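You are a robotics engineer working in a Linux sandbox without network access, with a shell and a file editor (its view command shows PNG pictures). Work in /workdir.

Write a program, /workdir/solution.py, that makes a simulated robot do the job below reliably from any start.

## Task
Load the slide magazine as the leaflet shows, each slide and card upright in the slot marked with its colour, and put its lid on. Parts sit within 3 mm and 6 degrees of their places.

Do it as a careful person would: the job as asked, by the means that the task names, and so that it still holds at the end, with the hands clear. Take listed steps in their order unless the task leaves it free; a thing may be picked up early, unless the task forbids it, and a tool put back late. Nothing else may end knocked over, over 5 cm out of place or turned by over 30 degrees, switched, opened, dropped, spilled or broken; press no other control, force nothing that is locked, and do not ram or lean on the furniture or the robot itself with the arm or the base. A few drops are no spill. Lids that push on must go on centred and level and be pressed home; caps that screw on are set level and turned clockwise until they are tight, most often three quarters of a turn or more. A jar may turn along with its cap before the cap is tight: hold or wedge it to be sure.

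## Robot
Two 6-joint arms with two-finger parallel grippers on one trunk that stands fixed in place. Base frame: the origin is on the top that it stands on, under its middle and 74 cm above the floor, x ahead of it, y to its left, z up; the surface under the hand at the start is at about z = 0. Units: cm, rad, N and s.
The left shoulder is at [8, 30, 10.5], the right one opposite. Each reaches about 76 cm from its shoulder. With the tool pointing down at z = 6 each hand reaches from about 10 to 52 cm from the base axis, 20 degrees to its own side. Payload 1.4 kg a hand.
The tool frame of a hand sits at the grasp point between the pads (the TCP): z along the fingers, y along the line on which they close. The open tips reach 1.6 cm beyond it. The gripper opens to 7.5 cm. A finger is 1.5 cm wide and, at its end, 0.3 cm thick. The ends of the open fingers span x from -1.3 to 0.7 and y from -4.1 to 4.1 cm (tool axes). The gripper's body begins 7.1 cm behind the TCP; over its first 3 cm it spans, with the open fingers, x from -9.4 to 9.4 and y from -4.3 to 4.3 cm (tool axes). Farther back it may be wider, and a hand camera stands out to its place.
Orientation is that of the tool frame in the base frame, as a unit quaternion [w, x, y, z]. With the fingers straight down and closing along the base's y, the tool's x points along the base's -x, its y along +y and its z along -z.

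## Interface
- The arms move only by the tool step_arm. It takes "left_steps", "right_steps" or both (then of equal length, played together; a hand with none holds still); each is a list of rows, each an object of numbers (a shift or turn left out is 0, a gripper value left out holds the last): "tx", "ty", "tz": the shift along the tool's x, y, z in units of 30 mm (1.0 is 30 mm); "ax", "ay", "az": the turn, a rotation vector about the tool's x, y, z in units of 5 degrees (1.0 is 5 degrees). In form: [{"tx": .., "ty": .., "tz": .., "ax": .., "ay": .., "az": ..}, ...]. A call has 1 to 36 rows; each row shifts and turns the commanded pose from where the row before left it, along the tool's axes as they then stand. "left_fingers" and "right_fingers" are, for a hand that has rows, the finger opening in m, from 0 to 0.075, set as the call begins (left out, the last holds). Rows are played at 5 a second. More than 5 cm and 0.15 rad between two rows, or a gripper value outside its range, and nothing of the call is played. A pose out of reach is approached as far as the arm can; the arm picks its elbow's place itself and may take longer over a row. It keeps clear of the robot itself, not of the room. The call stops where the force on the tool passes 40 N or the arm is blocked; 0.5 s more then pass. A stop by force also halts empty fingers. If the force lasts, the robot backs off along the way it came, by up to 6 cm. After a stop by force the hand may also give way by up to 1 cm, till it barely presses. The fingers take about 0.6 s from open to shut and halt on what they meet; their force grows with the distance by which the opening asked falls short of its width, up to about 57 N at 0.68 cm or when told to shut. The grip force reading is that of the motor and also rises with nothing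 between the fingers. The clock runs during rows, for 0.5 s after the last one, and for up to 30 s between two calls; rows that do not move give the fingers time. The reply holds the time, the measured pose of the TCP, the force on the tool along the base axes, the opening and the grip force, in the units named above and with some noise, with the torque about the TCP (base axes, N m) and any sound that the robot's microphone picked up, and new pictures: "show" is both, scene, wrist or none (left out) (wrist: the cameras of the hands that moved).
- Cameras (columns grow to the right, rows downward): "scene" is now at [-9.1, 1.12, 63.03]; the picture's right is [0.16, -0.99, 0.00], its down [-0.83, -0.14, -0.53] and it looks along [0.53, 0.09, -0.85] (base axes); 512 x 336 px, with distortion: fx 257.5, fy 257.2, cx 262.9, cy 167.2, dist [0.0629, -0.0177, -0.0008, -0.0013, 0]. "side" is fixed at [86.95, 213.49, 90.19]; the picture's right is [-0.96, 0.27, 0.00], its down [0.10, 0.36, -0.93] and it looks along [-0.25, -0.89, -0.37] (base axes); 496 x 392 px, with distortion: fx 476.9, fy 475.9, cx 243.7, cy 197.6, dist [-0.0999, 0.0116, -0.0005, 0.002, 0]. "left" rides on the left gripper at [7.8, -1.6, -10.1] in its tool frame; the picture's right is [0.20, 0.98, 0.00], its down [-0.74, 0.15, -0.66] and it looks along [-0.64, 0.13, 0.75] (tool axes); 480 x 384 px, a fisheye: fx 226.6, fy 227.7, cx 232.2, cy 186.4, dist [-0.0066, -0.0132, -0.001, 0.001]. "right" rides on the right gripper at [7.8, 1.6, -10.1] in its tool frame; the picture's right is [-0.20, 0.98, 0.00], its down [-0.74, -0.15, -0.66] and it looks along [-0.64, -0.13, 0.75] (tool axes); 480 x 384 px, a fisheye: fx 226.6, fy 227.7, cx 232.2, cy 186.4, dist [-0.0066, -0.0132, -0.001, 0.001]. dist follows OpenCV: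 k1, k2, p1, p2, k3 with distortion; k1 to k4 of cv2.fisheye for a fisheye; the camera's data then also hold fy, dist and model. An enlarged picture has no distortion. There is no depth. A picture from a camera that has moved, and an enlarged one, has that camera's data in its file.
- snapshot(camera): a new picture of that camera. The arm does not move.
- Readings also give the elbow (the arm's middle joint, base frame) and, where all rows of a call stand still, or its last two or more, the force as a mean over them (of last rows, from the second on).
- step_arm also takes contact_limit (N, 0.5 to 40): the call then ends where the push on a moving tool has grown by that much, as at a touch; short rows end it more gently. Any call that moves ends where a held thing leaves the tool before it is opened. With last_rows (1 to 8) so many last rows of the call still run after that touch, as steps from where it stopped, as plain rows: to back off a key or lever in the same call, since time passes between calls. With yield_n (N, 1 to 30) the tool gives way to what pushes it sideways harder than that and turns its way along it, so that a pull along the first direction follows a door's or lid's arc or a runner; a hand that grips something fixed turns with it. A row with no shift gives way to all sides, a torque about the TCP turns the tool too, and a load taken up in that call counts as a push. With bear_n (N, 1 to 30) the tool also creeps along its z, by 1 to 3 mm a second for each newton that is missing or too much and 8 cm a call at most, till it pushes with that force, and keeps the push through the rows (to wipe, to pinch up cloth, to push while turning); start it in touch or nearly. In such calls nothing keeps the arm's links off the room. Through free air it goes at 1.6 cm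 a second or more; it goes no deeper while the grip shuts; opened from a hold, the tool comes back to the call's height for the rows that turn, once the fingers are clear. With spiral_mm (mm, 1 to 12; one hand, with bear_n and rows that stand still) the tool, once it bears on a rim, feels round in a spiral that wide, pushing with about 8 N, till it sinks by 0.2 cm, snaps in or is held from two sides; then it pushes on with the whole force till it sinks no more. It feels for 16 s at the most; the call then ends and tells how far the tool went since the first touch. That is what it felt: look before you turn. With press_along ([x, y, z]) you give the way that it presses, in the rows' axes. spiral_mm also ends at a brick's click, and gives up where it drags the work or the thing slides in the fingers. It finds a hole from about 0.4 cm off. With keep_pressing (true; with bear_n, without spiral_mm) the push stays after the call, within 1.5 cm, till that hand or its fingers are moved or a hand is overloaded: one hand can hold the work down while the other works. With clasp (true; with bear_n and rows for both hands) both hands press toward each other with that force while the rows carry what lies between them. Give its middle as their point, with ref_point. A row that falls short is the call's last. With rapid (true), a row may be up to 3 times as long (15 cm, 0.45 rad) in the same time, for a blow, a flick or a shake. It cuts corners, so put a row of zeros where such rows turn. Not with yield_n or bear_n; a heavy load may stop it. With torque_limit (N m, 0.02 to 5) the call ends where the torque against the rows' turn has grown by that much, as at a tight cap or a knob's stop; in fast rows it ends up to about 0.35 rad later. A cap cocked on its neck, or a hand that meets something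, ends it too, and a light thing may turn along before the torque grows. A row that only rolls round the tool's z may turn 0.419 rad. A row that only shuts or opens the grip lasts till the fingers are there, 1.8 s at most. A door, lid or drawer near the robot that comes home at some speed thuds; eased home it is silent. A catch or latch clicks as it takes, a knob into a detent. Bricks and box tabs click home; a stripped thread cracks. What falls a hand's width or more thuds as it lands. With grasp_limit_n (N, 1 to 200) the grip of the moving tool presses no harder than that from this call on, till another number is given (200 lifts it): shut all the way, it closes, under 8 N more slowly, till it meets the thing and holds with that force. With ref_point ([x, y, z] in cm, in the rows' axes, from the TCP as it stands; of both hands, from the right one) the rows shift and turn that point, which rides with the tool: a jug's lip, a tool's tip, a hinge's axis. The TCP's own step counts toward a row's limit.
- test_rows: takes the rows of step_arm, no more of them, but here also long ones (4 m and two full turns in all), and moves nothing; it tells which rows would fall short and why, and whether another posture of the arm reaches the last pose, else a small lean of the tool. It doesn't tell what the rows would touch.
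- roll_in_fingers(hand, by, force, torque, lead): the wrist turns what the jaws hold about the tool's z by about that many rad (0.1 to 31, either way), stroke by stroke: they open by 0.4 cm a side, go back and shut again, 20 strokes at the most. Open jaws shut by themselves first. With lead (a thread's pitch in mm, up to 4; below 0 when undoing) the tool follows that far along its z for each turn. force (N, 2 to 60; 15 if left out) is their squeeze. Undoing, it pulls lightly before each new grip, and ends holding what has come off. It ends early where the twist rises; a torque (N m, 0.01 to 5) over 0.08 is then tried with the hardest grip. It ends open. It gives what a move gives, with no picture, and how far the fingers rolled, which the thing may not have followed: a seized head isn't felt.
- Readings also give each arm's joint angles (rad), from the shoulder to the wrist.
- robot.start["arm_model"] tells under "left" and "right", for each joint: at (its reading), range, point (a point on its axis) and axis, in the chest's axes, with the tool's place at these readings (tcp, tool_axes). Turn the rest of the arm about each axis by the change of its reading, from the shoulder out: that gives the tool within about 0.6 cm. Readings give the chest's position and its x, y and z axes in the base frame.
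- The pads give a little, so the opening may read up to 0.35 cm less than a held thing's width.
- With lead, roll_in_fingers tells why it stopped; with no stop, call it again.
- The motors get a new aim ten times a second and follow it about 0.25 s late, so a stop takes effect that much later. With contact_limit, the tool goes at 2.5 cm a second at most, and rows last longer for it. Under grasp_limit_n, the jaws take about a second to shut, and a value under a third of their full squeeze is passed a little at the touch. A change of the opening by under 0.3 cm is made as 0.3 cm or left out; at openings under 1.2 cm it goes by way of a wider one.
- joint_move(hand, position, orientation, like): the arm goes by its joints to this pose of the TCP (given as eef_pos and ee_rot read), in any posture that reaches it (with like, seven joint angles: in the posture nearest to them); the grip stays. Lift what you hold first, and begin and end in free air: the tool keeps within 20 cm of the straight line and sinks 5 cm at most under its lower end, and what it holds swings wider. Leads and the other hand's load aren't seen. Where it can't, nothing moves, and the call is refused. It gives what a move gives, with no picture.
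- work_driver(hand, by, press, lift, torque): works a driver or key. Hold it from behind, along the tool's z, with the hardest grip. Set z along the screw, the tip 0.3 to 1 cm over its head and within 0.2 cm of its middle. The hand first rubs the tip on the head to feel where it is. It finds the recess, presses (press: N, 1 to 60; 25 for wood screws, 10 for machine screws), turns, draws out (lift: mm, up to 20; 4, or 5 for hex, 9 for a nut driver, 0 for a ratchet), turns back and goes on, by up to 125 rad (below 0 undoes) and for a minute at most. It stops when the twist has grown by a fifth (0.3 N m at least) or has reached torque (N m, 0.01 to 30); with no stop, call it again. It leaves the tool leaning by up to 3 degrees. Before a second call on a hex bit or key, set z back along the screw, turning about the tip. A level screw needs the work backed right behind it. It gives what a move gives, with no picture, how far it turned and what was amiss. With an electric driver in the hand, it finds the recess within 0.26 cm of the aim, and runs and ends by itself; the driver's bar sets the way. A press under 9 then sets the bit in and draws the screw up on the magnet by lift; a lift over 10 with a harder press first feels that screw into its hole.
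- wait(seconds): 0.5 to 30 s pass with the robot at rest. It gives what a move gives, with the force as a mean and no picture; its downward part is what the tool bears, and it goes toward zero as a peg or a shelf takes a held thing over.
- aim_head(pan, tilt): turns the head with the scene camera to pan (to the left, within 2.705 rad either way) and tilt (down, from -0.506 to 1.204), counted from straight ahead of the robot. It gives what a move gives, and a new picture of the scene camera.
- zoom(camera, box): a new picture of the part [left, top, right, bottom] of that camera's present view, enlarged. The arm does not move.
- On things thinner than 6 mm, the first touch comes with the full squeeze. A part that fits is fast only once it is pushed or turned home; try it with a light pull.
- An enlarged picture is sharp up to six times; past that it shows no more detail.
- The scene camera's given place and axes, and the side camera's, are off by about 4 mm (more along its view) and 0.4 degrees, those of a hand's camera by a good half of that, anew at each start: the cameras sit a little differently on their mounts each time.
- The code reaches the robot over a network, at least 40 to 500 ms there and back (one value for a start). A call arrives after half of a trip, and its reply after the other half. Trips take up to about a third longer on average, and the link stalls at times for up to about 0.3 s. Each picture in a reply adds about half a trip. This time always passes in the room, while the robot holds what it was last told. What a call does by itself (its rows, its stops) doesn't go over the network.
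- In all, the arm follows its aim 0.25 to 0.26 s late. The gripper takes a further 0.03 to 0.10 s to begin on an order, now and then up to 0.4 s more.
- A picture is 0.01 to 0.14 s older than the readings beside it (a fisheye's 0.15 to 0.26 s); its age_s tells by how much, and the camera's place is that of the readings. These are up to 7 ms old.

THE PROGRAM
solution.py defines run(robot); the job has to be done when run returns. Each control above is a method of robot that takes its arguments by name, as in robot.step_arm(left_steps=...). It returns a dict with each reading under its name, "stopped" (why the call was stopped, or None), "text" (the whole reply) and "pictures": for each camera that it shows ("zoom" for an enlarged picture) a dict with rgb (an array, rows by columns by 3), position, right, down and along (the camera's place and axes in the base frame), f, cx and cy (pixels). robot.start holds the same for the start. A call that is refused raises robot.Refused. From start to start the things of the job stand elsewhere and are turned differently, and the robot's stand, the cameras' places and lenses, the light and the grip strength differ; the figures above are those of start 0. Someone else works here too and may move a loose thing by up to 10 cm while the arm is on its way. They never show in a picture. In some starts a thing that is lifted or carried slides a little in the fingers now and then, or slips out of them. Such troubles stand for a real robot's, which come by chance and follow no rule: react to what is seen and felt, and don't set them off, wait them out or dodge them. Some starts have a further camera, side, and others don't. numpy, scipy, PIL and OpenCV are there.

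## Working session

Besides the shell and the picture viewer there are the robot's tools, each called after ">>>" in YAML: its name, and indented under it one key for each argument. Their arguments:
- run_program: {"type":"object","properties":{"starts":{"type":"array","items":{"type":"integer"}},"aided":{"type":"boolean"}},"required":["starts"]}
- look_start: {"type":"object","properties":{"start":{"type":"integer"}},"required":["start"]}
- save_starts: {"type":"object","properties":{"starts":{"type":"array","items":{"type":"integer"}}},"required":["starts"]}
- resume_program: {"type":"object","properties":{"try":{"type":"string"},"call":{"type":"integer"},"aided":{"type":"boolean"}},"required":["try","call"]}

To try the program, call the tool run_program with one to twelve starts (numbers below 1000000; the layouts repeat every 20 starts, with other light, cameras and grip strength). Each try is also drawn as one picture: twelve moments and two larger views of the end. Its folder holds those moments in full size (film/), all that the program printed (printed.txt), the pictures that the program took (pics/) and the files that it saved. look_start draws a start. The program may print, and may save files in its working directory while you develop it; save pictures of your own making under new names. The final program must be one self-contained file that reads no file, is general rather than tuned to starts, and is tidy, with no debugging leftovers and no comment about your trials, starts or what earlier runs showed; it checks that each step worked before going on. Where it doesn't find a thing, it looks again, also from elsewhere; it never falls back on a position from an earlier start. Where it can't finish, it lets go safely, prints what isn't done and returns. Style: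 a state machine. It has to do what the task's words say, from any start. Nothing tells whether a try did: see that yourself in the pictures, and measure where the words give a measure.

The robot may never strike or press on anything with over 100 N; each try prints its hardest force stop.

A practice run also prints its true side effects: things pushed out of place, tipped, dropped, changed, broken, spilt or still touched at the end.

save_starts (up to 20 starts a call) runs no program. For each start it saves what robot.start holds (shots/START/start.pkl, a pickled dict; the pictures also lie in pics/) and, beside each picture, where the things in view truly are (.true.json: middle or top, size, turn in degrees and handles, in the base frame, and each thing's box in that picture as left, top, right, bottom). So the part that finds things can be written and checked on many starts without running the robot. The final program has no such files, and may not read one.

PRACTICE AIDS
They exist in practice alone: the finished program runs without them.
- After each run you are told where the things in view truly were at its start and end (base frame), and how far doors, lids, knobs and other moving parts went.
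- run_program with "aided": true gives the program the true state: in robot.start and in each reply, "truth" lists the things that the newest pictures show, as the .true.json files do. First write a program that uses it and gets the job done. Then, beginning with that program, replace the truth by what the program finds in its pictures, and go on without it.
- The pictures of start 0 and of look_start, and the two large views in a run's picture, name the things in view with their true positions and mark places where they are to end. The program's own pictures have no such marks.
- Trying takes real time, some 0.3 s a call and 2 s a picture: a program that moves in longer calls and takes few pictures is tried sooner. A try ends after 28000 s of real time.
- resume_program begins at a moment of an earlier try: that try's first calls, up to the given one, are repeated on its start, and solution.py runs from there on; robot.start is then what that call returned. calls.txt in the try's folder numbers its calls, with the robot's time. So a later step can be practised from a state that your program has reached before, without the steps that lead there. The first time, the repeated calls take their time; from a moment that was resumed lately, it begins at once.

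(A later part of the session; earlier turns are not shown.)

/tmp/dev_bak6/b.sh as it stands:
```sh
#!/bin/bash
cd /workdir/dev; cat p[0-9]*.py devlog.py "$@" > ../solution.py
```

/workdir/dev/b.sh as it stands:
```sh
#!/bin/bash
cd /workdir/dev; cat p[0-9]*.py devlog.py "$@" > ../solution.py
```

```bash
cd /workdir/dev; cat p8_plan.py p4_kit.py
```

```text
# ---------------------------------------------------------------- parts, grips and plans

PADS = shift(0, 0, 1)
TILTS = np.radians(np.arange(-45, 76, 5))
LYING = pose(turn([np.pi / 2, 0, 0]), (0, 0, SLIDE[1]))


class Grip:
    """A way to hold a part: the fingertips reach down to a frame on it, tilted about the line that they close on."""

    def __init__(self, frame, tilt, along, width, opening, force, cost):
        R = turn([0, tilt, 0]) @ np.diag([1.0, -1, -1])
        self.T = frame @ pose(R, (along, 0, 0.65 * abs(np.sin(tilt))) - R @ (0.08, 0, TIP))
        self.width, self.opening, self.force, self.cost = width, opening, force, cost + (tilt - 0.2) ** 2

    def spread(self, cm, degrees):
        """The spread of a held part's pose that goes with this spread between the pads."""
        return carried(spread_of(cm, degrees), inv(self.T @ PADS))


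def families(frame, *rest):
    """Two families of grips, with the camera on either side; those of one family differ only in their tilt."""
    return [[Grip(side, tilt, *rest) for tilt in TILTS] for side in (frame, frame @ HALF_TURN)]


class Part(Thing):
    """A thing that goes to its seat on the magazine.

    Heights are those of its foot above the seat: at clear it moves freely, at mouth it enters, and at free it is let
    go. It comes down by way of the heights and side steps in descent, which keep it off the slides that are in.
    After a fall it rests in one of its stances, or stands in a berth of some thing; lost is where to look for it.
    """

    def __init__(self, *thing):
        super().__init__(*thing)
        self.status, self.failed, self.origin, self.lost, self.lying = "waiting", [], None, None, False

    @property
    def title(self):
        return self.name if self.name in ("lid", "card") else self.name + " slide"

    @property
    def stance(self):
        """How it is put on the table."""
        return LYING if self.lying else shift(*-self.foot)

    def surroundings(self, margin):
        return apply(self.T, self.shape.boxes[0].grown(margin).corners())

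    def rise(self, T):
        """How far it has to be lifted from the pose T to pass over everything."""
        return CRUISE + 0.4 - apply(T, self.shape.corners())[:, 2].min()


class Slide(Part):
    foot, clear, mouth, free, descent = np.array([0, 0, -SLIDE[2]]), 3.7, 2.0, 1.0, ((4.3, -1.4), (3.7, -0.6))
    seating_force, seated = 3, carried(spread_of([0.06, 0.03, 0.03], [1.2, 0.5, 0.5]), shift(0, 0, 1.6))
    stances = [LYING]
    berths = {"magazine": np.array([slot(k) for k in range(len(ORDER))]),
              "rack": np.array([shift(x, y, z + SLIDE[2]) for y, z in GROOVES for x in np.arange(-14, 14, 0.25)])}

    def __init__(self, belief, k, *place):
        super().__init__(belief, ORDER[k], slide_shape(ORDER[k]), *place)
        self.seat, self.face = slot(k), slide_face(self.name)

    def sequels(self, way, ways):
        """The ways in which it can be taken on from the table: it only stands between fingers on its faces."""
        return ways if self.lying else [way] if way.grips[0].width < 1 else []

    def grips(self):
        """By its faces or its edges; among the others in the magazine only by its faces, with the fingers close."""
        if isinstance(self.holder, Thing) and self.holder.name == "magazine":
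            return families(shift(z=1.4), 0, 0.3, 1.3, 30, 0)
        force, cost = (3, 6) if self.name == "card" else (15, 3)
        if self.lying:
            under, tall = inv(LYING) @ shift(z=0.1), self.shape.corners()[:, 2].max() + SLIDE[2]
            return (families(under @ shift(y=-1.3) @ QUARTER_TURN, 0, 5.0, 6.4, force, 0)
                    + families(under @ shift(y=0.8) @ QUARTER_TURN, 0, 5.0, 6.4, force, 1)
                    + families(under @ shift(y=SLIDE[2] - tall / 2), 0, tall, tall + 1.4, force, 0))
        return (families(shift(z=1.4), 0, 0.3, 2.4, 30, 0) + families(shift(z=1.4), 1.5, 0.3, 2.4, 30, 0.4)
                + families(shift(z=1.3) @ QUARTER_TURN, 0, 5.0, 7.0, force, cost))


class Lid(Part):
    foot, clear, mouth, free, descent, seat = np.zeros(3), 5.6, 1.4, 0.45, ((5.6, 0.0),), LID_SEAT
    seating_force, seated = 25, spread_of([0.04, 0.04, 0.3], [1.5, 2, 0.4])
    stances, berths, face = [np.eye(4), pose(turn([0, np.pi / 2, 0]), (-2.8, 0, 3.3))], {}, lid_face()

    def sequels(self, way, ways):
        return ways

    def grips(self):
        return families(shift(z=5.85) @ QUARTER_TURN, 0, 1.2, 4.0, 50, 0) + families(shift(z=5.85), 0, 5.0, 7.5, 50, 0.6)


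class Plan:
    """An arm takes a part by a grip to a seat, on a base or else on the table; then another plan may follow."""

    def __init__(self, arm, part, grip, base, seat, cost):
        self.arm, self.part, self.grip, self.base, self.seat = arm, part, grip, base, seat
        self.cost, self.then, self.tries, self.taps = cost, None, 0, 0

    def taking(self, height=0.0):
        return shift(0, 0, height) @ self.part.T @ self.grip.T

    def placing(self, height=0.0, aside=0.0):
        held = inv(self.part.local) if self.part.holder is self.arm else self.grip.T
        return (self.base.T if self.base else np.eye(4)) @ shift(0, aside, height) @ self.seat @ held

    def foot(self):
        """The held part's foot, in the tool frame."""
        return apply(self.part.local, self.part.foot)

    def offset(self):
        """Where the held part's foot is from its place, along the axes of the base."""
        away = apply(self.arm.T, self.foot()) - apply(self.placing(), self.foot())
        return away @ self.base.T[:3, :3] if self.base else away

    def hover(self):
        """The tool's pose from which a dip takes the part's foot through the mouth of its seat."""
        arm = self.arm
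        q = arm.solve(self.placing(self.part.mouth))[0]
        return arm.chain.forward(q - SHOULDER * max(0.018, 0.5 / arm.lever(q, self.foot()))) @ arm.mount

    def lower(self, goal):
        """Lowers the held part to this height in a few dips, unless the arm stalls."""
        arm, mouth = self.arm, self.part.mouth
        lever = arm.lever(arm.q, self.foot())
        for _ in range(5):
            height = self.offset()[2]
            if height < goal + 0.25:
                break
            if height > mouth or lever > 28:
                arm.dip(self.foot(), height - max(goal, min(mouth - 0.01 * lever, height - 0.02 * lever)))
            else:
                arm.nudge(self.placing(max(goal, height - 0.5)), self.foot(), 0.15)
            if arm.stalled():
                break

    def leave(self):
        """From now on the part is taken to stand in its seat."""
        self.part.put(self.seat, self.part.seated, self.base)
        self.part.status, self.part.lying = "placed", False

    def holds(self):
        return abs(self.arm.opening + 0.03 - 0.98 * self.grip.width) < 0.17 + 0.03 * self.grip.width


class Way:
    """What it costs one arm to handle a part with each grip of a family."""

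    def __init__(self, cell, part, arm, grips):
        self.cell, self.part, self.arm, self.grips = cell, part, arm, grips
        self.others = [thing for thing in cell.things if thing is not part]
        self.seats, magazine = (part.seat, part.seat @ HALF_TURN), cell.magazine.T
        far = max(0, np.linalg.norm(magazine[:3, 3] - arm.chain.foot) - 40) / 10
        places = [magazine @ shift(0, aside, height) for height, aside in ((part.free + 0.5, 0), part.descent[0])]
        self.seating = np.array([self.effort(places @ seat, grips[0].width) for seat in self.seats])
        self.seating += far + 0.5 * (not arm.tuned)

    def effort(self, poses, opening):
        """How hard it is to hold the part at these poses, and to lift it from the last one over everything."""
        held, top = np.array([grip.T for grip in self.grips]), shift(0, 0, self.part.rise(poses[-1])) @ poses[-1]
        q, room = self.arm.solve(np.array([T @ held for T in (*poses, top)]))
        gap, reached = np.full(room.shape, -1.0), room > 0
        if reached.any():
            gap[reached] = self.cell.clearance(self.arm, q[reached], self.others, opening=opening, alone=True)
        barred = (room < 0.02) | (gap < -0.4) if self.arm.held else (room < 0.06) | (gap < 0)
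        cost = np.where(barred, np.inf, 0.05 / np.maximum(room, 0.01) + 0.3 / np.maximum(gap + 0.2, 0.05))
        return cost[:-1].max(0) + np.minimum(0.3 * cost[-1], 1.5)

    def taking(self, T):
        failed = [plan.grip.T for plan in self.part.failed if plan.arm is self.arm]
        costs = [grip.cost + 0.5 * sum(apart(grip.T, other)[1] < 0.2 for other in failed) for grip in self.grips]
        return self.effort((T, shift(0, 0, 3) @ T), self.grips[0].opening) + costs

    def holding(self, plan):
        """No cost for the grip that a plan has the part in, and no way to the others."""
        return np.where([plan.arm is self.arm and np.allclose(grip.T, plan.grip.T) for grip in self.grips], 0, np.inf)

    def onward(self, costs):
        """The best plan to the part's seat, where each grip has cost this much so far."""
        total = self.seating + costs
        seat, grip = np.unravel_index(total.argmin(), total.shape)
        return Plan(self.arm, self.part, self.grips[grip], self.cell.magazine, self.seats[seat], total.min())

    def stopovers(self, costs):
        """Plans that stand the part on the bare table, in easy reach."""
        chain, boxes = self.arm.chain, self.cell.obstacles(self.arm, self.others)
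        half = np.abs(apply(self.part.stance, self.part.shape.corners())).max(0)[:2] + 2
        footprint = grid(*np.outer(half, np.linspace(-1, 1, 5)), [0])
        swings, yaws = chain.side * np.arange(-0.8, 1.1, 0.2), np.arange(8) * np.pi / 4
        for reach, swing, yaw in grid([24, 30, 36, 42], swings, yaws):
            spot = flat(*chain.foot[:2], swing) @ flat(reach, 0, yaw)
            points, spot = apply(spot, footprint), spot @ self.part.stance
            if all(box.distance(points).min() > 1 for box in boxes) and self.cell.on_table(points):
                total = costs + self.taking(spot)
                if total.min() < np.inf:
                    yield Plan(self.arm, self.part, self.grips[total.argmin()], None, spot, total.min())


def cheapest(plans):
    return min(plans, key=lambda plan: plan.cost)


def best_plan(cell, part, plan=None, final=True):
    """The best plan for a part, from where it stands or from the grip of a plan; if not final, just to the table."""
    ways = [Way(cell, part, arm, grips) for arm in cell.arms for grips in part.grips()]
    starts = {way: way.holding(plan) if plan else way.taking(part.T) for way in ways}
    plans = [way.onward(starts[way]) for way in ways if final]
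    if all(plan.cost == np.inf for plan in plans):
        for way in ways:
            sequels = [sequel for sequel in part.sequels(way, ways) if sequel.seating.min() < np.inf]
            for stop in way.stopovers(starts[way]) if starts[way].min() < np.inf and (sequels or not final) else ():
                if final:
                    stop.then = cheapest(sequel.onward(sequel.taking(stop.seat)) for sequel in sequels)
                    stop.cost += stop.then.cost
                plans.append(stop)
    plans = [plan for plan in plans if plan.cost < np.inf]
    if not plans:
        raise Trouble(f"the {part.title} can't be brought to its place")
    return cheapest(plans)

# ---------------------------------------------------------------- the kit

ORDER = ("brown", "grey", "pink", "green", "purple", "orange", "card",
         "black", "teal", "red", "white", "blue", "yellow", "card")
PALETTE = {name: np.array(rgb) / 255 for name, rgb in {
    "brown": (112, 62, 42), "grey": (140, 140, 140), "pink": (232, 125, 165), "green": (50, 135, 50),
    "purple": (110, 55, 145), "orange": (245, 120, 35), "card": (228, 195, 125), "black": (52, 52, 50),
    "teal": (40, 170, 155), "red": (205, 45, 42), "white": (235, 232, 222), "blue": (50, 75, 175),
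    "yellow": (240, 205, 35)}.items()}
PLATE, WALL, LABEL = np.array([0.76, 0.74, 0.69]), np.array([0.62, 0.59, 0.5]), np.array([0.82, 0.2, 0.19])
WOOD, TOP, TINT = np.array([0.42, 0.22, 0.13]), np.array([0.85, 0.78, 0.42]), np.array([0.62, 0.65, 0.52])
PAPER, BLACK = np.array([0.88, 0.85, 0.75]), np.array([0.13, 0.13, 0.13])
SHADES = np.linspace(-1, 0.4, 15)[:, None]

DECK, FLOOR, LEDGE, RIM = 1.62, 1.6, 2.6, 3.81
SLIDE = np.array([2.5, 0.15, 2.5])
GROOVES = ((-3.3, 0.8), (3.3, 2.0))
SEATS = [shift(x, y, z + SLIDE[2]) for (y, z), xs in zip(GROOVES, ((-12, -4, 4, 12), (-8, 0, 8))) for x in xs]
LID_SEAT = shift(0, 0.8, LEDGE)


def slot(k):
    """Where the middle of a slide is, in the magazine's frame, when it stands in slot k."""
    return shift(0, 5.99 - 0.8 * k, FLOOR + SLIDE[2])


def magazine_shape():
    """x runs along the slots, y from the label to the far end."""
    s = Shape([Box.spanning((-5.4, -8.25, 0), (5.4, 8.25, DECK)), Box.spanning((-3.38, -5.62, 0), (3.38, 7.18, LEDGE)),
               Box.spanning((-2.95, -5.19, 0), (2.95, 6.77, 3.42)),
               *[Box.spanning((x - 0.03, -5.0, 0), (x + 0.03, 6.6, RIM)) for x in (-2.75, 2.75)],
               *[Box.spanning((-2.75, y - 0.03, 0), (2.75, y + 0.03, RIM)) for y in (-5.0, 6.6)]])
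    s.sticker(-2.99, 2.99, -7.91, -6.0, DECK, LABEL - PLATE)
    s.paint(grid(np.linspace(-2.7, 2.7, 7), [-7.7, -6.25], [DECK]), LABEL)
    s.paint(grid([-4.8, -3.8, 3.8, 4.8], [-7.5, -6.5, -5.5, 7.0, 7.7], [DECK]), PLATE)
    s.paint(grid([-2.4, 0, 2.4], np.linspace(-4, 6, 5), [3.6]), WALL)
    for side in (-1, 1):
        for k, name in enumerate(ORDER):
            y = slot(k)[1, 3]
            s.sticker(*sorted((side * 3.57, side * 5.08)), y - 0.35, y + 0.35, DECK, PALETTE[name] - PLATE)
            s.paint(grid(side * np.array([3.95, 4.4, 4.85]), [y], [DECK]), PALETTE[name])
            if k:
                crest = (side * 2.03, y + 0.4, 3.75)
                s.line(crest, (side * 2.6, *crest[1:]), 0.4)
                for flank in (y + 0.18, y + 0.62):
                    s.line((crest[0], flank, 3.42), (side * 2.6, flank, 3.42), 0.3)
                    s.line((crest[0], flank, 3.42), crest, 0.3)
        for x, z in ((3.38, LEDGE), (2.94, 3.65), (2.75, RIM)):
            s.line((side * x, -5, z), (side * x, 6.6, z), 0.5)
    for y in (-5.62, 7.18):
        s.line((-3.2, y, LEDGE), (3.2, y, LEDGE), 0.3)
    return s


def rack_shape():
    """x runs along the two grooves; the one at +y is a step higher."""
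    s = Shape([Box.spanning((-15, -4.5, 0), (15, 4.5, 0.8), WOOD), Box.spanning((-15, 2.13, 0.8), (15, 4.5, 2.0), WOOD),
               *[Box.spanning((-15, y + side * 0.21, z), (15, y + side * 0.96, z + 1.2), WOOD)
                 for y, z in GROOVES for side in (-1, 1)]], TOP)
    for box in s.boxes:
        s.outline(box, 0.7, 1.5, axes=[0])
        s.outline(box, 1.0, 0.8, axes=[1, 2])
    along = np.linspace(-14, 14, 15)
    for y, z in ((-3.9, 2.0), (-1.2, 0.8), (1.0, 0.8), (2.7, 3.2), (3.9, 3.2)):
        s.paint(grid(along, [y], [z]), WOOD)
    s.paint(grid(along, [-5.6, 5.6], [0]), TOP)
    s.paint(grid([-16.5, 16.5], [-3, 0, 3], [0]), TOP)
    return s


def slide_shape(name):
    """x runs along the top edge and y through the faces."""
    colour = PALETTE.get(name, WOOD + 0.1)
    tab = [Box.spanning((-1.25, -0.15, 2.5), (1.25, 0.15, 3.4), colour)] * (name == "card")
    s = PlainShape([Box(np.eye(4), SLIDE, colour)] + tab)
    for box in s.boxes:
        trimmed = box.grown(-0.012)
        s.outline(trimmed, 0.5, 0.6, axes=[0, 2])
        s.outline(trimmed, 2.0, axes=[1])
    window = Box(shift(0, 0, 1.05), (2.05, 0, 0.7)) if tab else Box(np.eye(4), (1.765, 0, 1.21))
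    along = np.linspace(-2.35, 2.35, 20)
    s.paint(grid(along, [0], [2.5]), colour, UP)
    for side in (-1, 1):
        s.paint(grid([2.5 * side], [0], along), colour, (side, 0, 0))
        for frame in (grid(along[::2], [0.15 * side], [-2, 2.1]), grid([-2.22, 2.22], [0.15 * side], along[3:-3:2])):
            s.paint(frame, colour, (0, side, 0))
        s.outline(window.at(shift(0, 0.15 * side)), 0.15, axes=[0])
        s.outline(window.at(shift(0, 0.15 * side)), 0.3, axes=[2])
    return s


def loaded(rack, slides):
    """The shape of a rack with slides in it; each is a name and a pose."""
    s = Shape(rack.boxes, TOP)
    s.edges, s.spots = rack.edges, rack.spots
    for name, T in slides:
        s.add(slide_shape(name), T)
        if name in PALETTE:
            frame = np.vstack([grid([-2.1, 2.1], [-0.15, 0.15], [0, 1, 2]), grid([-1, 0, 1], [-0.15, 0.15], [2]),
                               grid([-2.5, 2.5], [0], [0, 1, 2]), grid([-2, -1.5, 1.5, 2], [0], [2.5])])
            s.paint(apply(T, frame), 0.85 * PALETTE[name])
    return s


def lid_shape():
    """A hood with a bar on top."""
    s = Shape([Box.spanning((-3.3, -6.35, 0), (3.3, 6.35, 5.6)), Box.spanning((-0.6, -2.48, 5.6), (0.6, 2.48, 7.18))])
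    for box in s.boxes:
        s.outline(box)
    s.paint(grid([-2.6, 2.6], np.linspace(-5.5, 5.5, 6), [5.6]), TINT)
    s.paint(grid([-1, 1], [-5.5, -4.5, 4.5, 5.5], [5.6]), TINT)
    s.paint(grid([0], np.linspace(-1.9, 1.9, 8), [7.18]), BLACK)
    return s


def leaflet_shape():
    """The board leans back along y from its foot on the x axis; a plate and a prop stand behind it."""
    board, wide, high = pose(turn([1.05, 0, 0]), (0, 0, 0.2)), 19.5, 30.4
    s = Shape([Box(board @ shift(0, high / 2, -1.55), (wide, high / 2, 1.5)),
               Box.spanning((-wide, 4, 0), (wide, 19, 6)), Box.spanning((-wide, 10, 0), (wide, 19, 16))])
    s.outline(Box(board @ shift(0, high / 2), (wide, high / 2, 0)), 0.5, 2.0, axes=[0, 1])
    drawings = np.vstack([grid([-0.74, -0.23, 0.26, 0.75], [0.44, 0.73], [0]), grid([-0.12, 0.6], [0.15], [0])])
    blanks = np.vstack([grid([-0.45, 0.05, 0.53], [0.52, 0.8], [0]), grid([-0.45, 0.3, 0.85], [0.08, 0.2], [0]),
                        grid([0.3, 0.6, 0.9], [0.95], [0])])
    for places, colour in ((drawings, PAPER * 0.6), (blanks, PAPER)):
        for aside in (-0.7, 0.7):
            s.paint(apply(board, places * [wide, high, 0] + [aside, 0, 0]), colour)
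    s.paint(grid(np.linspace(-wide, wide, 9), [-2.0], [0]), TOP)
    s.paint(grid([-wide - 2.5, wide + 2.5], [0, 2, 4], [0]), TOP)
    return s


def fingers_shape(opening):
    """The fingers' outline as the hand's camera sees it when they are wide open, in the tool frame."""
    s, darker = Shape(), np.full(3, -0.2)
    for side in (-1, 1):
        heel, toe, nail, waist, root, back = [(x, side * (opening / 2 + y), z) for x, y, z in (
            (-0.57, 0, 1.44), (0.73, 0, 1.44), (0.73, 0.26, 1.44),
            (0.75, 0.72, -1.26), (0.95, 1.43, -3.5), (-4.49, 0, -4))]
        s.line(toe, heel, 1, 0.4, (0, 0, -1), darker)
        s.line(heel, back, 1, 0.5, (1, 0, 0), darker)
        s.line(toe, nail, 2, 0.4, (0, 0, -1), darker)
        s.line(nail, waist, 1, 0.4, (0, -side, 0), darker)
        s.line(waist, root, 1, 0.5, (0, -side, 0), darker)
    return s


def colour_misfits(picture, T, hiding):
    """How unlike the colour of each slot a slide's top edge and its face are, as far as they are in view."""
    aside = inv(T)[1, 3] / np.linalg.norm(T[:3, 3])
    edge, y = grid([-2.2, -1.9, -1.6, 1.6, 1.9, 2.2], [0], [2.5]), 0.15 * np.sign(aside)
    face = np.vstack([grid(np.linspace(-2.2, 2.2, 9), [y], [2.1]), grid([-2.2, 2.2], [y], [-0.5, 0.3, 1.1])])
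    misfits = []
    for points, usual, tint in [(edge, 0, 0)] + [(face, -0.3, np.array([-0.15, 0, 0.45]))] * int(abs(aside) > 0.15):
        X = apply(T, points)
        got = picture.sample(picture.pixels(X), 0.5)[seen(X, hiding) & picture.inside(picture.pixels(X))]
        gains = np.exp(SHADES + np.minimum(SHADES, 0) * tint) * picture.cast()
        want = np.minimum(gains[:, None] * [PALETTE[name] for name in ORDER], 1)
        misfit = np.linalg.norm(hue_space(got[:, None, None] - want), axis=-1) + 0.3 * np.abs(SHADES - usual)
        if len(got) > 2:
            misfits.append(np.median(misfit.min(1), axis=0))
    return misfits


def sort_by_colour(misfits):
    """Which of the slides goes in each slot, and by how much the next best choice falls behind."""
    costs = np.array([np.mean(rows, axis=0) if rows else np.zeros(len(ORDER)) for rows in misfits]).T
    slots, order = linear_sum_assignment(costs)
    totals = []
    for name, i in zip(ORDER, order):
        barred = costs.copy()
        barred[np.array(ORDER) == name, i] = 9
        totals.append(barred[linear_sum_assignment(barred)].sum())
    return order, min(totals) - costs[slots, order].sum()
```

```bash
cd /workdir/dev; ./b.sh x6.py; tail -5 ../solution.py; cat devlog.py | head -90; nproc
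```

```text
    np.savez(f"scans/{_D['n']:04d}",name=part.name,eye=s.eye,lost=part.lost,points=points,truth=(_tr(part) or [[0,0,0]])[0],hide=np.array([np.r_[b.T.ravel(),b.half] for b in s.hiding]),
        ground=np.array([np.r_[b.T.ravel(),b.half] for t in self.things if t is not part for b in t.boxes()]))
    return s
Cell.scanner=_sc2
_HOOKS.update(carry=_car,choose=_cho)


# ---- dev logging
import time, pickle as _pickle, os as _os, traceback as _tb, io as _io
np.set_printoptions(suppress=True,linewidth=170)
_D=dict(n=0,clock=0,truth=None,fits=[],k=0)
def _log(*a):
    with open('log.txt','a') as f: print(f"[{_D['n']} {_D['clock']:.0f}s]",*a,file=f)
def _vec(T): return np.round(np.r_[T[:3,3],np.degrees(turn_of(T[:3,:3]))],2)
def _mr(v): return np.round(np.array(v)*1000).astype(int)
class _Rec:
    def __init__(s,robot): s._r=robot;s.start=robot.start;s.Refused=robot.Refused
    def __getattr__(s,name):
        f=getattr(s._r,name)
        def call(**kw):
            try: r=f(**kw)
            except s.Refused as e: _log('REFUSED',name,e);raise
            _D['n']+=1;_D['clock']=r.get('clock',_D['clock'])
            if r.get('truth'): _D['truth']=r['truth']
            if r.get('stopped'): _log('STOPPED',name,r['stopped'])
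            t=[l for l in (r.get('text') or '').split('\n') if 'sound' in l or 'heard' in l]
            if t: _log('SOUND',t)
            _D['last']=r
            return r
        return call
class _P(_pickle.Pickler):
    def persistent_id(s,o):
        if isinstance(o,_Rec): return 'robot'
        if isinstance(o,type) and globals().get(o.__name__) is o and o.__module__==Job.__module__: return o.__name__
class _U(_pickle.Unpickler):
    def persistent_load(s,k): return _D['robot'] if k=='robot' else globals()[k]
def _dump(o,f):
    def red(x): return (_new,(type(x),),x.__dict__)
    with open(f,'wb') as h: _P(h).dump(o)
_print=print
def print(*a,**k):
    if 'file' not in k: _log('PRINT',*a)
    _print(*a,**k)
_see=Cell.see;_find=Fitter.find
def _s(self,viewer,picture,thing,*a,**kw):
    _D['ctx']=(self,viewer,thing)
    try: return _see(self,viewer,picture,thing,*a,**kw)
    finally: _D['ctx']=None
Cell.see=_s
def _f(F,S,*a,**kw):
    t=time.process_time();m=_find(F,S,*a,**kw)
    if not _D.get('ctx'): return m
    self,viewer,thing=_D['ctx'];_D['k']+=1;w='W' if getattr(F,'used',0) else ' ';F.used=1;d=untwist(inv(F.T)@m.T)
    _log(f"  #{_D['k']} {w} {thing.name:8s} s={m.score:.2f} c={m.colour:.2f} n={F.pieces(m.T)[0][:,12].sum():.0f} d={_vec(inv(F.T)@m.T)} sd={np.round(np.sqrt(np.diag(S))[:3],2)} x2={d@np.linalg.solve(S,d):.0f}")
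    _os.makedirs('fits',exist_ok=True);kids=self.outline(thing)[1][1:]
    np.savez(f"fits/{_D['k']:04d}",n=_D['n'],name=thing.name,T=F.T,S=S,fit=m.T,score=m.score,eye=viewer.eye,held=thing.holder is viewer,
        kids=[o.name for o in kids],kidT=[o.local for o in kids],hide=np.array([np.r_[b.T.ravel(),b.half] for b in F.hiding]))
    return m
Fitter.find=_f
_nudge=Arm.nudge
def _n(self,T,point,*a,**kw):
    e=lambda:np.round(np.r_[apply(self.T,point)-apply(T,point),np.degrees(turn_of(self.T[:3,:3]@T[:3,:3].T))],2)
    b,q,l=e(),self.read,self.aim-self.read;r=_nudge(self,T,point,*a,**kw)
    _log('    nudge',b,'->',e(),_mr(self.read-q),'lag',_mr(l),_mr(self.aim-self.read),self.reply.get(self.hand+'_ft_force'));return r
Arm.nudge=_n
_pic=Arm.picture
def _p(self,*a):
    T=self.T;r=_pic(self,*a);d=self.T[:3,3]-T[:3,3]
    if np.abs(d).max()>.12: _log('    creep',np.round(d,2))
    return r
Arm.picture=_p
_dip=Arm.dip
def _d(self,point,down):
    j=_D['job'];p=j.plan;e=lambda:np.round(np.r_[p.offset(),_vec(inv(p.placing()@p.part.local)@p.part.T)[3:]],2)
    b,q,l=e(),self.read,self.aim-self.read;r=_dip(self,point,down)
    _log(f'    dip {down:.2f}',b,'->',e(),_mr(self.read-q),'lag',_mr(l),_mr(self.aim-self.read),_mr(self.lag[:,1]),self.reply.get(self.hand+'_ft_force'));return r
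Arm.dip=_d
def _state(name):
    f=getattr(Job,name)
    def g(self,*a,**kw):
        p=self.plan;info=''
        if p:
            info=f'{p.arm.hand} {p.part.name} op={p.arm.opening}'
            if name=='approach': info+=f' grip={_vec(p.grip.T)} cost={p.cost:.2f} q={np.round(p.arm.solve(p.taking())[0],2)}'
            if p.part.holder is p.arm or p.part.holder is p.base: info+=f' off={_vec(inv((p.base.T if p.base else np.eye(4))@p.seat)@p.part.T)}'
        if name=='choose' and p and p.part.status=='done': info+=' DONE'
        _log(name.upper(),info)
        if name=='choose' and _D.get('save',True):
            for o in [self.head.wide,self.overview]+[a.wide for a in self.arms]: o.blurs={}
            for a_ in self.arms: a_.reply={k:v for k,v in a_.reply.items() if k!='pictures'}
            _os.makedirs('cp',exist_ok=True);_dump(self,f"cp/{_D['n']}.pkl")
        if name in _HOOKS: 
            r=_HOOKS[name](self)
            if r is not None: return r or None
        return f(self,*a,**kw)
2
```

>>> run_program:
  starts: [100,104,113,117]
  aided: true

```text
start 100: the program ran to its end; ended at 4376 s after 2266 calls; force stops 0; side effects: none; picture: runs/033_start100/film.png
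truly, at the start (base frame, cm): slide magazine middle [36.6, 18.8, 1.9], turned -133.0 degrees; index card middle [11.4, -4.8, 3.8], turned -136.0 degrees; yellow slide middle [23.0, 6.2, 3.3], turned -136.0 degrees; blue slide middle [17.2, 0.7, 3.3], turned -136.0 degrees; white slide middle [24.6, -1.3, 4.5], turned -136.0 degrees; red slide middle [65.6, 32.6, 4.5], turned -151.0 degrees; teal slide middle [30.4, 4.2, 4.5], turned -136.0 degrees; black slide middle [28.7, 11.8, 3.3], turned -136.0 degrees; index card middle [58.9, 36.5, 3.8], turned -151.0 degrees; orange slide middle [65.9, 40.3, 3.3], turned -151.0 degrees; purple slide middle [18.8, -6.8, 4.5], turned -136.0 degrees; green slide middle [51.9, 32.6, 3.3], turned -151.0 degrees; pink slide middle [51.6, 24.9, 4.5], turned -151.0 degrees; grey slide middle [58.6, 28.8, 4.5], turned -151.0 degrees; brown slide middle [44.9, 28.7, 3.3], turned -151.0 degrees; magazine lid middle [29.6, -13.2, 3.6], turned 132.0 degrees
truly, at the end (base frame, cm): slide magazine middle [36.8, 18.8, 1.9], turned -134.0 degrees; index card middle [30.6, 8.8, 2.0], turned 134.0 degrees; yellow slide middle [34.1, 21.3, 4.1], turned 46.0 degrees; blue slide middle [34.8, 20.8, 4.1], turned -134.0 degrees; white slide middle [26.0, 5.1, 1.6], turned 134.0 degrees; red slide middle [61.4, 29.9, 4.5], turned -152.0 degrees; teal slide middle [37.0, 18.9, 2.9], turned 136.0 degrees; black slide middle [38.1, 44.9, 2.5], turned -156.0 degrees; index card middle [33.5, 21.9, 4.6], turned -134.0 degrees; orange slide middle [61.0, 42.6, 0.2], turned -173.0 degrees; purple slide middle [38.8, 17.0, 4.1], turned -134.0 degrees; green slide middle [59.2, 32.4, 2.0], turned -152.0 degrees; pink slide middle [40.0, 15.8,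 4.1], turned -134.0 degrees; grey slide middle [40.5, 15.3, 4.1], turned 46.0 degrees; brown slide middle [41.1, 14.6, 4.1], turned 46.0 degrees; magazine lid middle [37.3, 18.3, 6.2], turned -133.0 degrees
le: the fingers missed the green slide
Trouble: the green slide doesn't go in
Trouble: the left arm was stopped: stopped in row 7 (left hand): the arm was blocked (hand on something outside); the commanded pose is now the measured one
Trouble: the left arm was stopped: stopped in row 15 (left hand): the held thing left the tool; the commanded pose is now the measured one
The green slide isn't in sight.
Trouble: practice drop
Trouble: practice drop
Trouble: the left arm was stopped: stopped in row 3 (left hand): the held thing left the tool; the commanded pose is now the measured one
Trouble: the orange slide can't be brought to its place
Trouble: the orange slide can't be brought to its place
Trouble: the orange slide can't be brought to its place
Trouble: practice drop
Trouble: the card isn't where it was
The card isn't in sight.
Trouble: the fingers missed the card
The card isn't in sight.
Trouble: practice drop
Trouble: practice drop
Trouble: the teal slide stands beside its seat
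Trouble: the teal slide doesn't go in
Trouble: the teal slide doesn't go in
Trouble: the teal slide doesn't go in
Trouble: the teal slide doesn't go in
Trouble: the teal slide doesn't go in
Trouble: the teal slide doesn't go in
Trouble: the teal slide doesn't go in
Trouble: the teal slide doesn't go in
Trouble: the teal slide doesn't go in
Trouble: the teal slide doesn't go in
Trouble: the teal slide doesn't go in
Trouble: the teal slide doesn't go in
Trouble: the teal slide doesn't go in
Trouble: the teal slide doesn't go in
Trouble: the teal slide doesn't go in
Trouble: the teal slide doesn't go in
Trouble: the teal slide doesn't go in
Trouble: the teal slide doesn't go in
Trouble: practice drop
The red slide isn't in sight.
Trouble: the red slide isn't where it was
The red slide isn't in sight.
Trouble: practice drop
The white slide isn't in sight.
Trouble: the white slide isn't where it was
The white slide isn't in sight.
Trouble: practice drop
Trouble: the blue slide stands beside its seat
The blue slide isn't in sight.
Trouble: practice drop
Trouble: the card isn't where it was
Trouble: practice drop
Trouble: practice drop
Trouble: the lid isn't where it was
Trouble: the left arm was stopped: stopped in row 10 (left hand): the held thing left the tool; the commanded pose is now the measured one
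Trouble: the left arm was stopped: stopped in row 6 (left hand): the held thing left the tool; the commanded pose is now the measured one
The magazine is loaded and its lid is on.

start 104: the program ran to its end; ended at 10586 s after 5663 calls; force stops 1, the hardest at 43 N; side effects: none; picture: runs/033_start104/film.png
truly, at the start (base frame, cm): slide magazine middle [30.3, -26.6, 1.9], turned -37.0 degrees; index card middle [55.5, -55.8, 3.8], turned -35.0 degrees; yellow slide middle [42.4, -46.5, 3.3], turned -35.0 degrees; blue slide middle [49.0, -51.2, 3.3], turned -35.0 degrees; white slide middle [49.5, -43.5, 4.5], turned -35.0 degrees; red slide middle [13.8, 7.4, 4.5], turned -38.0 degrees; teal slide middle [43.0, -38.8, 4.5], turned -35.0 degrees; black slide middle [35.9, -41.9, 3.3], turned -35.0 degrees; index card middle [12.9, -0.3, 3.8], turned -38.0 degrees; orange slide middle [6.6, 4.6, 3.3], turned -38.0 degrees; purple slide middle [56.0, -48.1, 4.5], turned -35.0 degrees; green slide middle [19.3, -5.2, 3.3], turned -38.0 degrees; pink slide middle [26.5, -2.4, 4.5], turned -38.0 degrees; grey slide middle [20.1, 2.5, 4.5], turned -38.0 degrees; brown slide middle [25.6, -10.1, 3.3], turned -38.0 degrees; magazine lid middle [62.9, -34.3, 3.6], turned 98.0 degrees
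truly, at the end (base frame, cm): slide magazine middle [32.4, -24.1, 1.9], turned -38.0 degrees; index card middle [39.7, -31.8, 2.5], turned -132.0 degrees; yellow slide middle [30.1, -26.9, 4.1], turned -38.0 degrees; blue slide middle [31.1, -56.2, 0.2], turned -136.0 degrees; white slide middle [44.2, -35.9, 2.5], turned -37.0 degrees; red slide middle [9.9, 10.6, 4.5], turned -127.0 degrees; teal slide middle [32.0, -24.4, 4.1], turned -38.0 degrees; black slide middle [45.5, -45.2, 1.6], turned 144.0 degrees; index card middle [36.1, -60.7, 0.2], turned -136.0 degrees; orange slide middle [33.6, -22.6, 4.1], turned -38.0 degrees; purple slide middle [34.1, -22.0, 4.1], turned 142.0 degrees; green slide middle [27.3, -50.3, 0.4], turned 138.0 degrees; pink slide middle [28.3, 0.7, 1.6], turned -128.0 degrees; grey slide middle [24.2, -49.8, 0.2], turned -42.0 degrees; brown slide middle [16.2, -40.7, 0.2], turned -49.0 degrees; magazine lid middle [32.8, -23.5, 6.2], turned 142.0 degrees
n sight.
Trouble: practice drop
Trouble: the right arm was stopped: stopped in row 1 (right hand): the held thing left the tool; the commanded pose is now the measured one
The blue slide isn't in sight.
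Trouble: the magazine isn't where it was
Trouble: the magazine isn't where it was
Trouble: the right arm was stopped: stopped in row 11 (right hand): the arm was blocked (hand on something outside); the commanded pose is now the measured one
Trouble: the blue slide doesn't go in
Trouble: the blue slide doesn't go in
Trouble: the magazine isn't where it was
Trouble: the blue slide doesn't go in
Trouble: the blue slide doesn't go in
Trouble: the right arm was stopped: stopped in row 10 (right hand): the arm was blocked (hand on something outside); the commanded pose is now the measured one
Trouble: the right arm was stopped: stopped in row 11 (right hand): the arm was blocked (hand on something outside); the commanded pose is now the measured one
Trouble: the right arm was stopped: stopped in row 12 (right hand): the arm was blocked (forearm on something outside); the commanded pose is now the measured one
Trouble: the right arm is held up
Trouble: the right arm was stopped: stopped in row 10 (right hand): the arm was blocked (hand on something outside); the commanded pose is now the measured one
Trouble: the right arm was stopped: stopped in row 11 (right hand): the arm was blocked (hand on something outside); the commanded pose is now the measured one
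Trouble: the right arm was stopped: stopped in row 10 (right hand): the arm was blocked (forearm on something outside); the commanded pose is now the measured one
Trouble: the magazine isn't where it was
Trouble: the blue slide doesn't go in
Trouble: the right arm is held up
Trouble: practice drop
Trouble: practice drop
The card isn't in sight.
Trouble: the card isn't where it was
Trouble: the card doesn't go in
Trouble: the card doesn't go in
Trouble: the card doesn't go in
Trouble: the card doesn't go in
Trouble: the card doesn't go in
Trouble: the card doesn't go in
Trouble: the card doesn't go in
Trouble: the card doesn't go in
Trouble: the card doesn't go in
Trouble: the card doesn't go in
Trouble: the card doesn't go in
Trouble: the card doesn't go in
Trouble: the card doesn't go in
Trouble: the card doesn't go in
Trouble: the card doesn't go in
Trouble: the card doesn't go in
Trouble: the card doesn't go in
Trouble: the card doesn't go in
Trouble: practice drop
The magazine is loaded and its lid is on.

start 113: the program ran to its end; ended at 3525 s after 1799 calls; force stops 0; side effects: pw slide black is still touched; picture: runs/033_start113/film.png
truly, at the start (base frame, cm): slide magazine middle [13.7, -5.4, 1.9], turned 178.0 degrees; index card middle [25.8, -40.4, 3.8], turned -89.0 degrees; yellow slide middle [25.4, -24.4, 3.3], turned -89.0 degrees; blue slide middle [25.6, -32.4, 3.3], turned -89.0 degrees; white slide middle [32.1, -28.3, 4.5], turned -89.0 degrees; red slide middle [37.0, 25.8, 4.5], turned -111.0 degrees; teal slide middle [31.9, -20.3, 4.5], turned -89.0 degrees; black slide middle [25.2, -16.4, 3.3], turned -89.0 degrees; index card middle [29.4, 24.5, 3.8], turned -111.0 degrees; orange slide middle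 [32.3, 31.9, 3.3], turned -111.0 degrees; purple slide middle [32.3, -36.3, 4.5], turned -89.0 degrees; green slide middle [26.5, 17.0, 3.3], turned -111.0 degrees; pink slide middle [31.2, 10.9, 4.5], turned -111.0 degrees; grey slide middle [34.1, 18.3, 4.5], turned -111.0 degrees; brown slide middle [23.6, 9.5, 3.3], turned -111.0 degrees; magazine lid middle [49.8, -41.4, 3.6], turned -84.0 degrees
truly, at the end (base frame, cm): slide magazine middle [13.7, -5.4, 1.9], turned 178.0 degrees; index card middle [28.6, -20.0, 2.0], turned 2.0 degrees; yellow slide middle [13.9, -1.8, 4.3], turned 178.0 degrees; blue slide middle [28.9, -29.2, 2.0], turned 92.0 degrees; white slide middle [28.7, -23.9, 2.3], turned -88.0 degrees; red slide middle [32.7, 23.4, 2.0], turned -112.0 degrees; teal slide middle [6.9, -6.7, 1.3], turned 25.0 degrees; black slide middle [1.2, -6.1, 2.3], turned -78.0 degrees; index card middle [13.8, -0.9, 4.6], turned -2.0 degrees; orange slide middle [13.6, -7.4, 4.1], turned -2.0 degrees; purple slide middle [37.1, -30.7, 0.2], turned 42.0 degrees; green slide middle [19.6, 10.2, 0.2], turned 158.0 degrees; pink slide middle [30.0, -51.1, 0.2], turned 134.0 degrees; grey slide middle [13.5, -10.6, 4.1], turned -2.0 degrees; brown slide middle [14.1, -4.5, 3.0], turned 82.0 degrees; magazine lid middle [30.3, -6.0, 3.4], turned 160.0 degrees
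 it was
Trouble: the magazine isn't where it was
Trouble: the magazine isn't where it was
Trouble: the magazine isn't where it was
Trouble: the magazine isn't where it was
Trouble: the magazine isn't where it was
Trouble: the magazine isn't where it was
Trouble: the magazine isn't where it was
Trouble: the magazine isn't where it was
Trouble: the magazine isn't where it was
Trouble: the magazine isn't where it was
Trouble: the magazine isn't where it was
Trouble: the magazine isn't where it was
Trouble: the magazine isn't where it was
Trouble: the magazine isn't where it was
Trouble: the magazine isn't where it was
Trouble: the magazine isn't where it was
Trouble: the magazine isn't where it was
Trouble: practice drop
The green slide isn't in sight.
Trouble: the green slide isn't where it was
The green slide isn't in sight.
Trouble: practice drop
The purple slide isn't in sight.
Trouble: the purple slide isn't where it was
The purple slide isn't in sight.
Trouble: practice drop
Trouble: practice drop
Trouble: the fingers missed the card
Trouble: the fingers missed the card
Trouble: the fingers missed the card
Trouble: the fingers missed the card
The card isn't in sight.
Trouble: practice drop
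Trouble: the black slide isn't in its seat
Trouble: the black slide can't be brought to its place
The black slide isn't in sight.
Trouble: the black slide can't be brought to its place
The black slide isn't in sight.
Trouble: practice drop
Trouble: the teal slide isn't in its seat
Trouble: the right arm is held up
Trouble: the right arm is held up
Trouble: the teal slide can't be brought to its place
Trouble: practice drop
The red slide isn't in sight.
Trouble: the red slide isn't where it was
The red slide isn't in sight.
Trouble: practice drop
The white slide isn't in sight.
Trouble: the white slide isn't where it was
The white slide isn't in sight.
Trouble: practice drop
The blue slide isn't in sight.
Trouble: the blue slide isn't where it was
The blue slide isn't in sight.
Trouble: practice drop
Trouble: the rack isn't in sight
Trouble: the rack isn't in sight
Trouble: the fingers missed the yellow slide
Trouble: the yellow slide stands beside its seat
The yellow slide isn't in sight.
Trouble: practice drop
Trouble: the card isn't in its seat
Trouble: practice drop
Trouble: the magazine isn't where it was
Trouble: the lid isn't in its seat
The lid isn't in sight.
Trouble: the lid isn't where it was
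The lid isn't in sight.
The magazine is loaded and its lid is on.

start 117: the program ran to its end; ended at 5778 s after 2920 calls; force stops 1, the hardest at 40 N; side effects: pw slide blue on the floor; pw slide orange is still touched; picture: runs/033_start117/film.png
truly, at the start (base frame, cm): slide magazine middle [20.0, -20.9, 1.9], turned -138.0 degrees; index card middle [61.3, -46.8, 3.8], turned -16.0 degrees; yellow slide middle [45.9, -42.4, 3.3], turned -16.0 degrees; blue slide middle [53.6, -44.6, 3.3], turned -16.0 degrees; white slide middle [51.6, -37.2, 4.5], turned -16.0 degrees; red slide middle [20.7, 3.5, 4.5], turned -31.0 degrees; teal slide middle [43.9, -35.0, 4.5], turned -16.0 degrees; black slide middle [38.3, -40.2, 3.3], turned -16.0 degrees; index card middle [20.8, -4.2, 3.8], turned -31.0 degrees; orange slide middle [13.9, -0.2, 3.3], turned -31.0 degrees; purple slide middle [59.3, -39.4, 4.5], turned -16.0 degrees; green slide middle [27.7, -8.3, 3.3], turned -31.0 degrees; pink slide middle [34.5, -4.7, 4.5], turned -31.0 degrees; grey slide middle [27.6, -0.6, 4.5], turned -31.0 degrees; brown slide middle [34.6, -12.4, 3.3], turned -31.0 degrees; magazine lid middle [74.1, -30.0, 3.6], turned 86.0 degrees
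truly, at the end (base frame, cm): slide magazine middle [22.1, -23.4, 1.9], turned -128.0 degrees; index card middle [27.0, 17.1, 0.2], turned 146.0 degrees; yellow slide middle [34.5, -26.2, 2.5], turned 16.0 degrees; blue slide middle [51.3, -76.2, -73.8], turned 59.0 degrees; white slide middle [49.8, -36.6, 4.5], turned -16.0 degrees; red slide middle [47.9, -21.1, 0.2], turned -76.0 degrees; teal slide middle [30.4, -42.6, 0.2], turned -79.0 degrees; black slide middle [34.4, -31.0, 2.5], turned 94.0 degrees; index card middle [20.9, -4.2, 3.8], turned -30.0 degrees; orange slide middle [19.0, -21.6, 8.0], turned -129.0 degrees; purple slide middle [28.8, -34.4, 2.5], turned -64.0 degrees; green slide middle [27.3, -8.6, 4.5], turned -31.0 degrees; pink slide middle [22.6, -23.9, 4.4], turned -168.0 degrees; grey slide middle [23.8, -24.7, 4.5], turned 88.0 degrees; brown slide middle [25.6, -26.1, 4.1], turned -128.0 degrees; magazine lid middle [74.1, -30.0, 3.6], turned 86.0 degrees
o in
Trouble: the teal slide doesn't go in
Trouble: the teal slide doesn't go in
Trouble: the teal slide doesn't go in
Trouble: the teal slide doesn't go in
Trouble: the teal slide doesn't go in
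Trouble: the teal slide doesn't go in
Trouble: the teal slide doesn't go in
Trouble: the teal slide doesn't go in
Trouble: the teal slide doesn't go in
Trouble: the teal slide doesn't go in
Trouble: the teal slide doesn't go in
Trouble: practice drop
Trouble: the red slide isn't where it was
Trouble: the right arm is held up
Trouble: the red slide doesn't go in
Trouble: the red slide doesn't go in
Trouble: the right arm is held up
Trouble: the right arm is held up
Trouble: the right arm is held up
Trouble: the right arm finds no free way
Trouble: the right arm finds no free way
Trouble: the right arm finds no free way
Trouble: the right arm finds no free way
Trouble: the right arm finds no free way
Trouble: the right arm finds no free way
Trouble: the right arm finds no free way
Trouble: the right arm finds no free way
Trouble: the right arm finds no free way
Trouble: the right arm finds no free way
Trouble: the right arm finds no free way
Trouble: the right arm finds no free way
Trouble: practice drop
The white slide isn't in sight.
Trouble: the white slide isn't where it was
The white slide isn't in sight.
Trouble: practice drop
The blue slide isn't in sight.
Trouble: the blue slide isn't where it was
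The blue slide isn't in sight.
Trouble: practice drop
The yellow slide isn't in sight.
Trouble: the yellow slide isn't where it was
Trouble: the right arm is held up
Trouble: the yellow slide doesn't go in
Trouble: the right arm is held up
Trouble: the right arm is held up
Trouble: the right arm is held up
Trouble: it found no way there; nothing moved
Trouble: it found no way there; nothing moved
Trouble: it found no way there; nothing moved
Trouble: it found no way there; nothing moved
Trouble: it found no way there; nothing moved
Trouble: it found no way there; nothing moved
Trouble: it found no way there; nothing moved
Trouble: it found no way there; nothing moved
Trouble: it found no way there; nothing moved
Trouble: it found no way there; nothing moved
Trouble: it found no way there; nothing moved
Trouble: it found no way there; nothing moved
Trouble: it found no way there; nothing moved
Trouble: it found no way there; nothing moved
Trouble: it found no way there; nothing moved
Trouble: it found no way there; nothing moved
Not in place: yellow slide, card, lid
```

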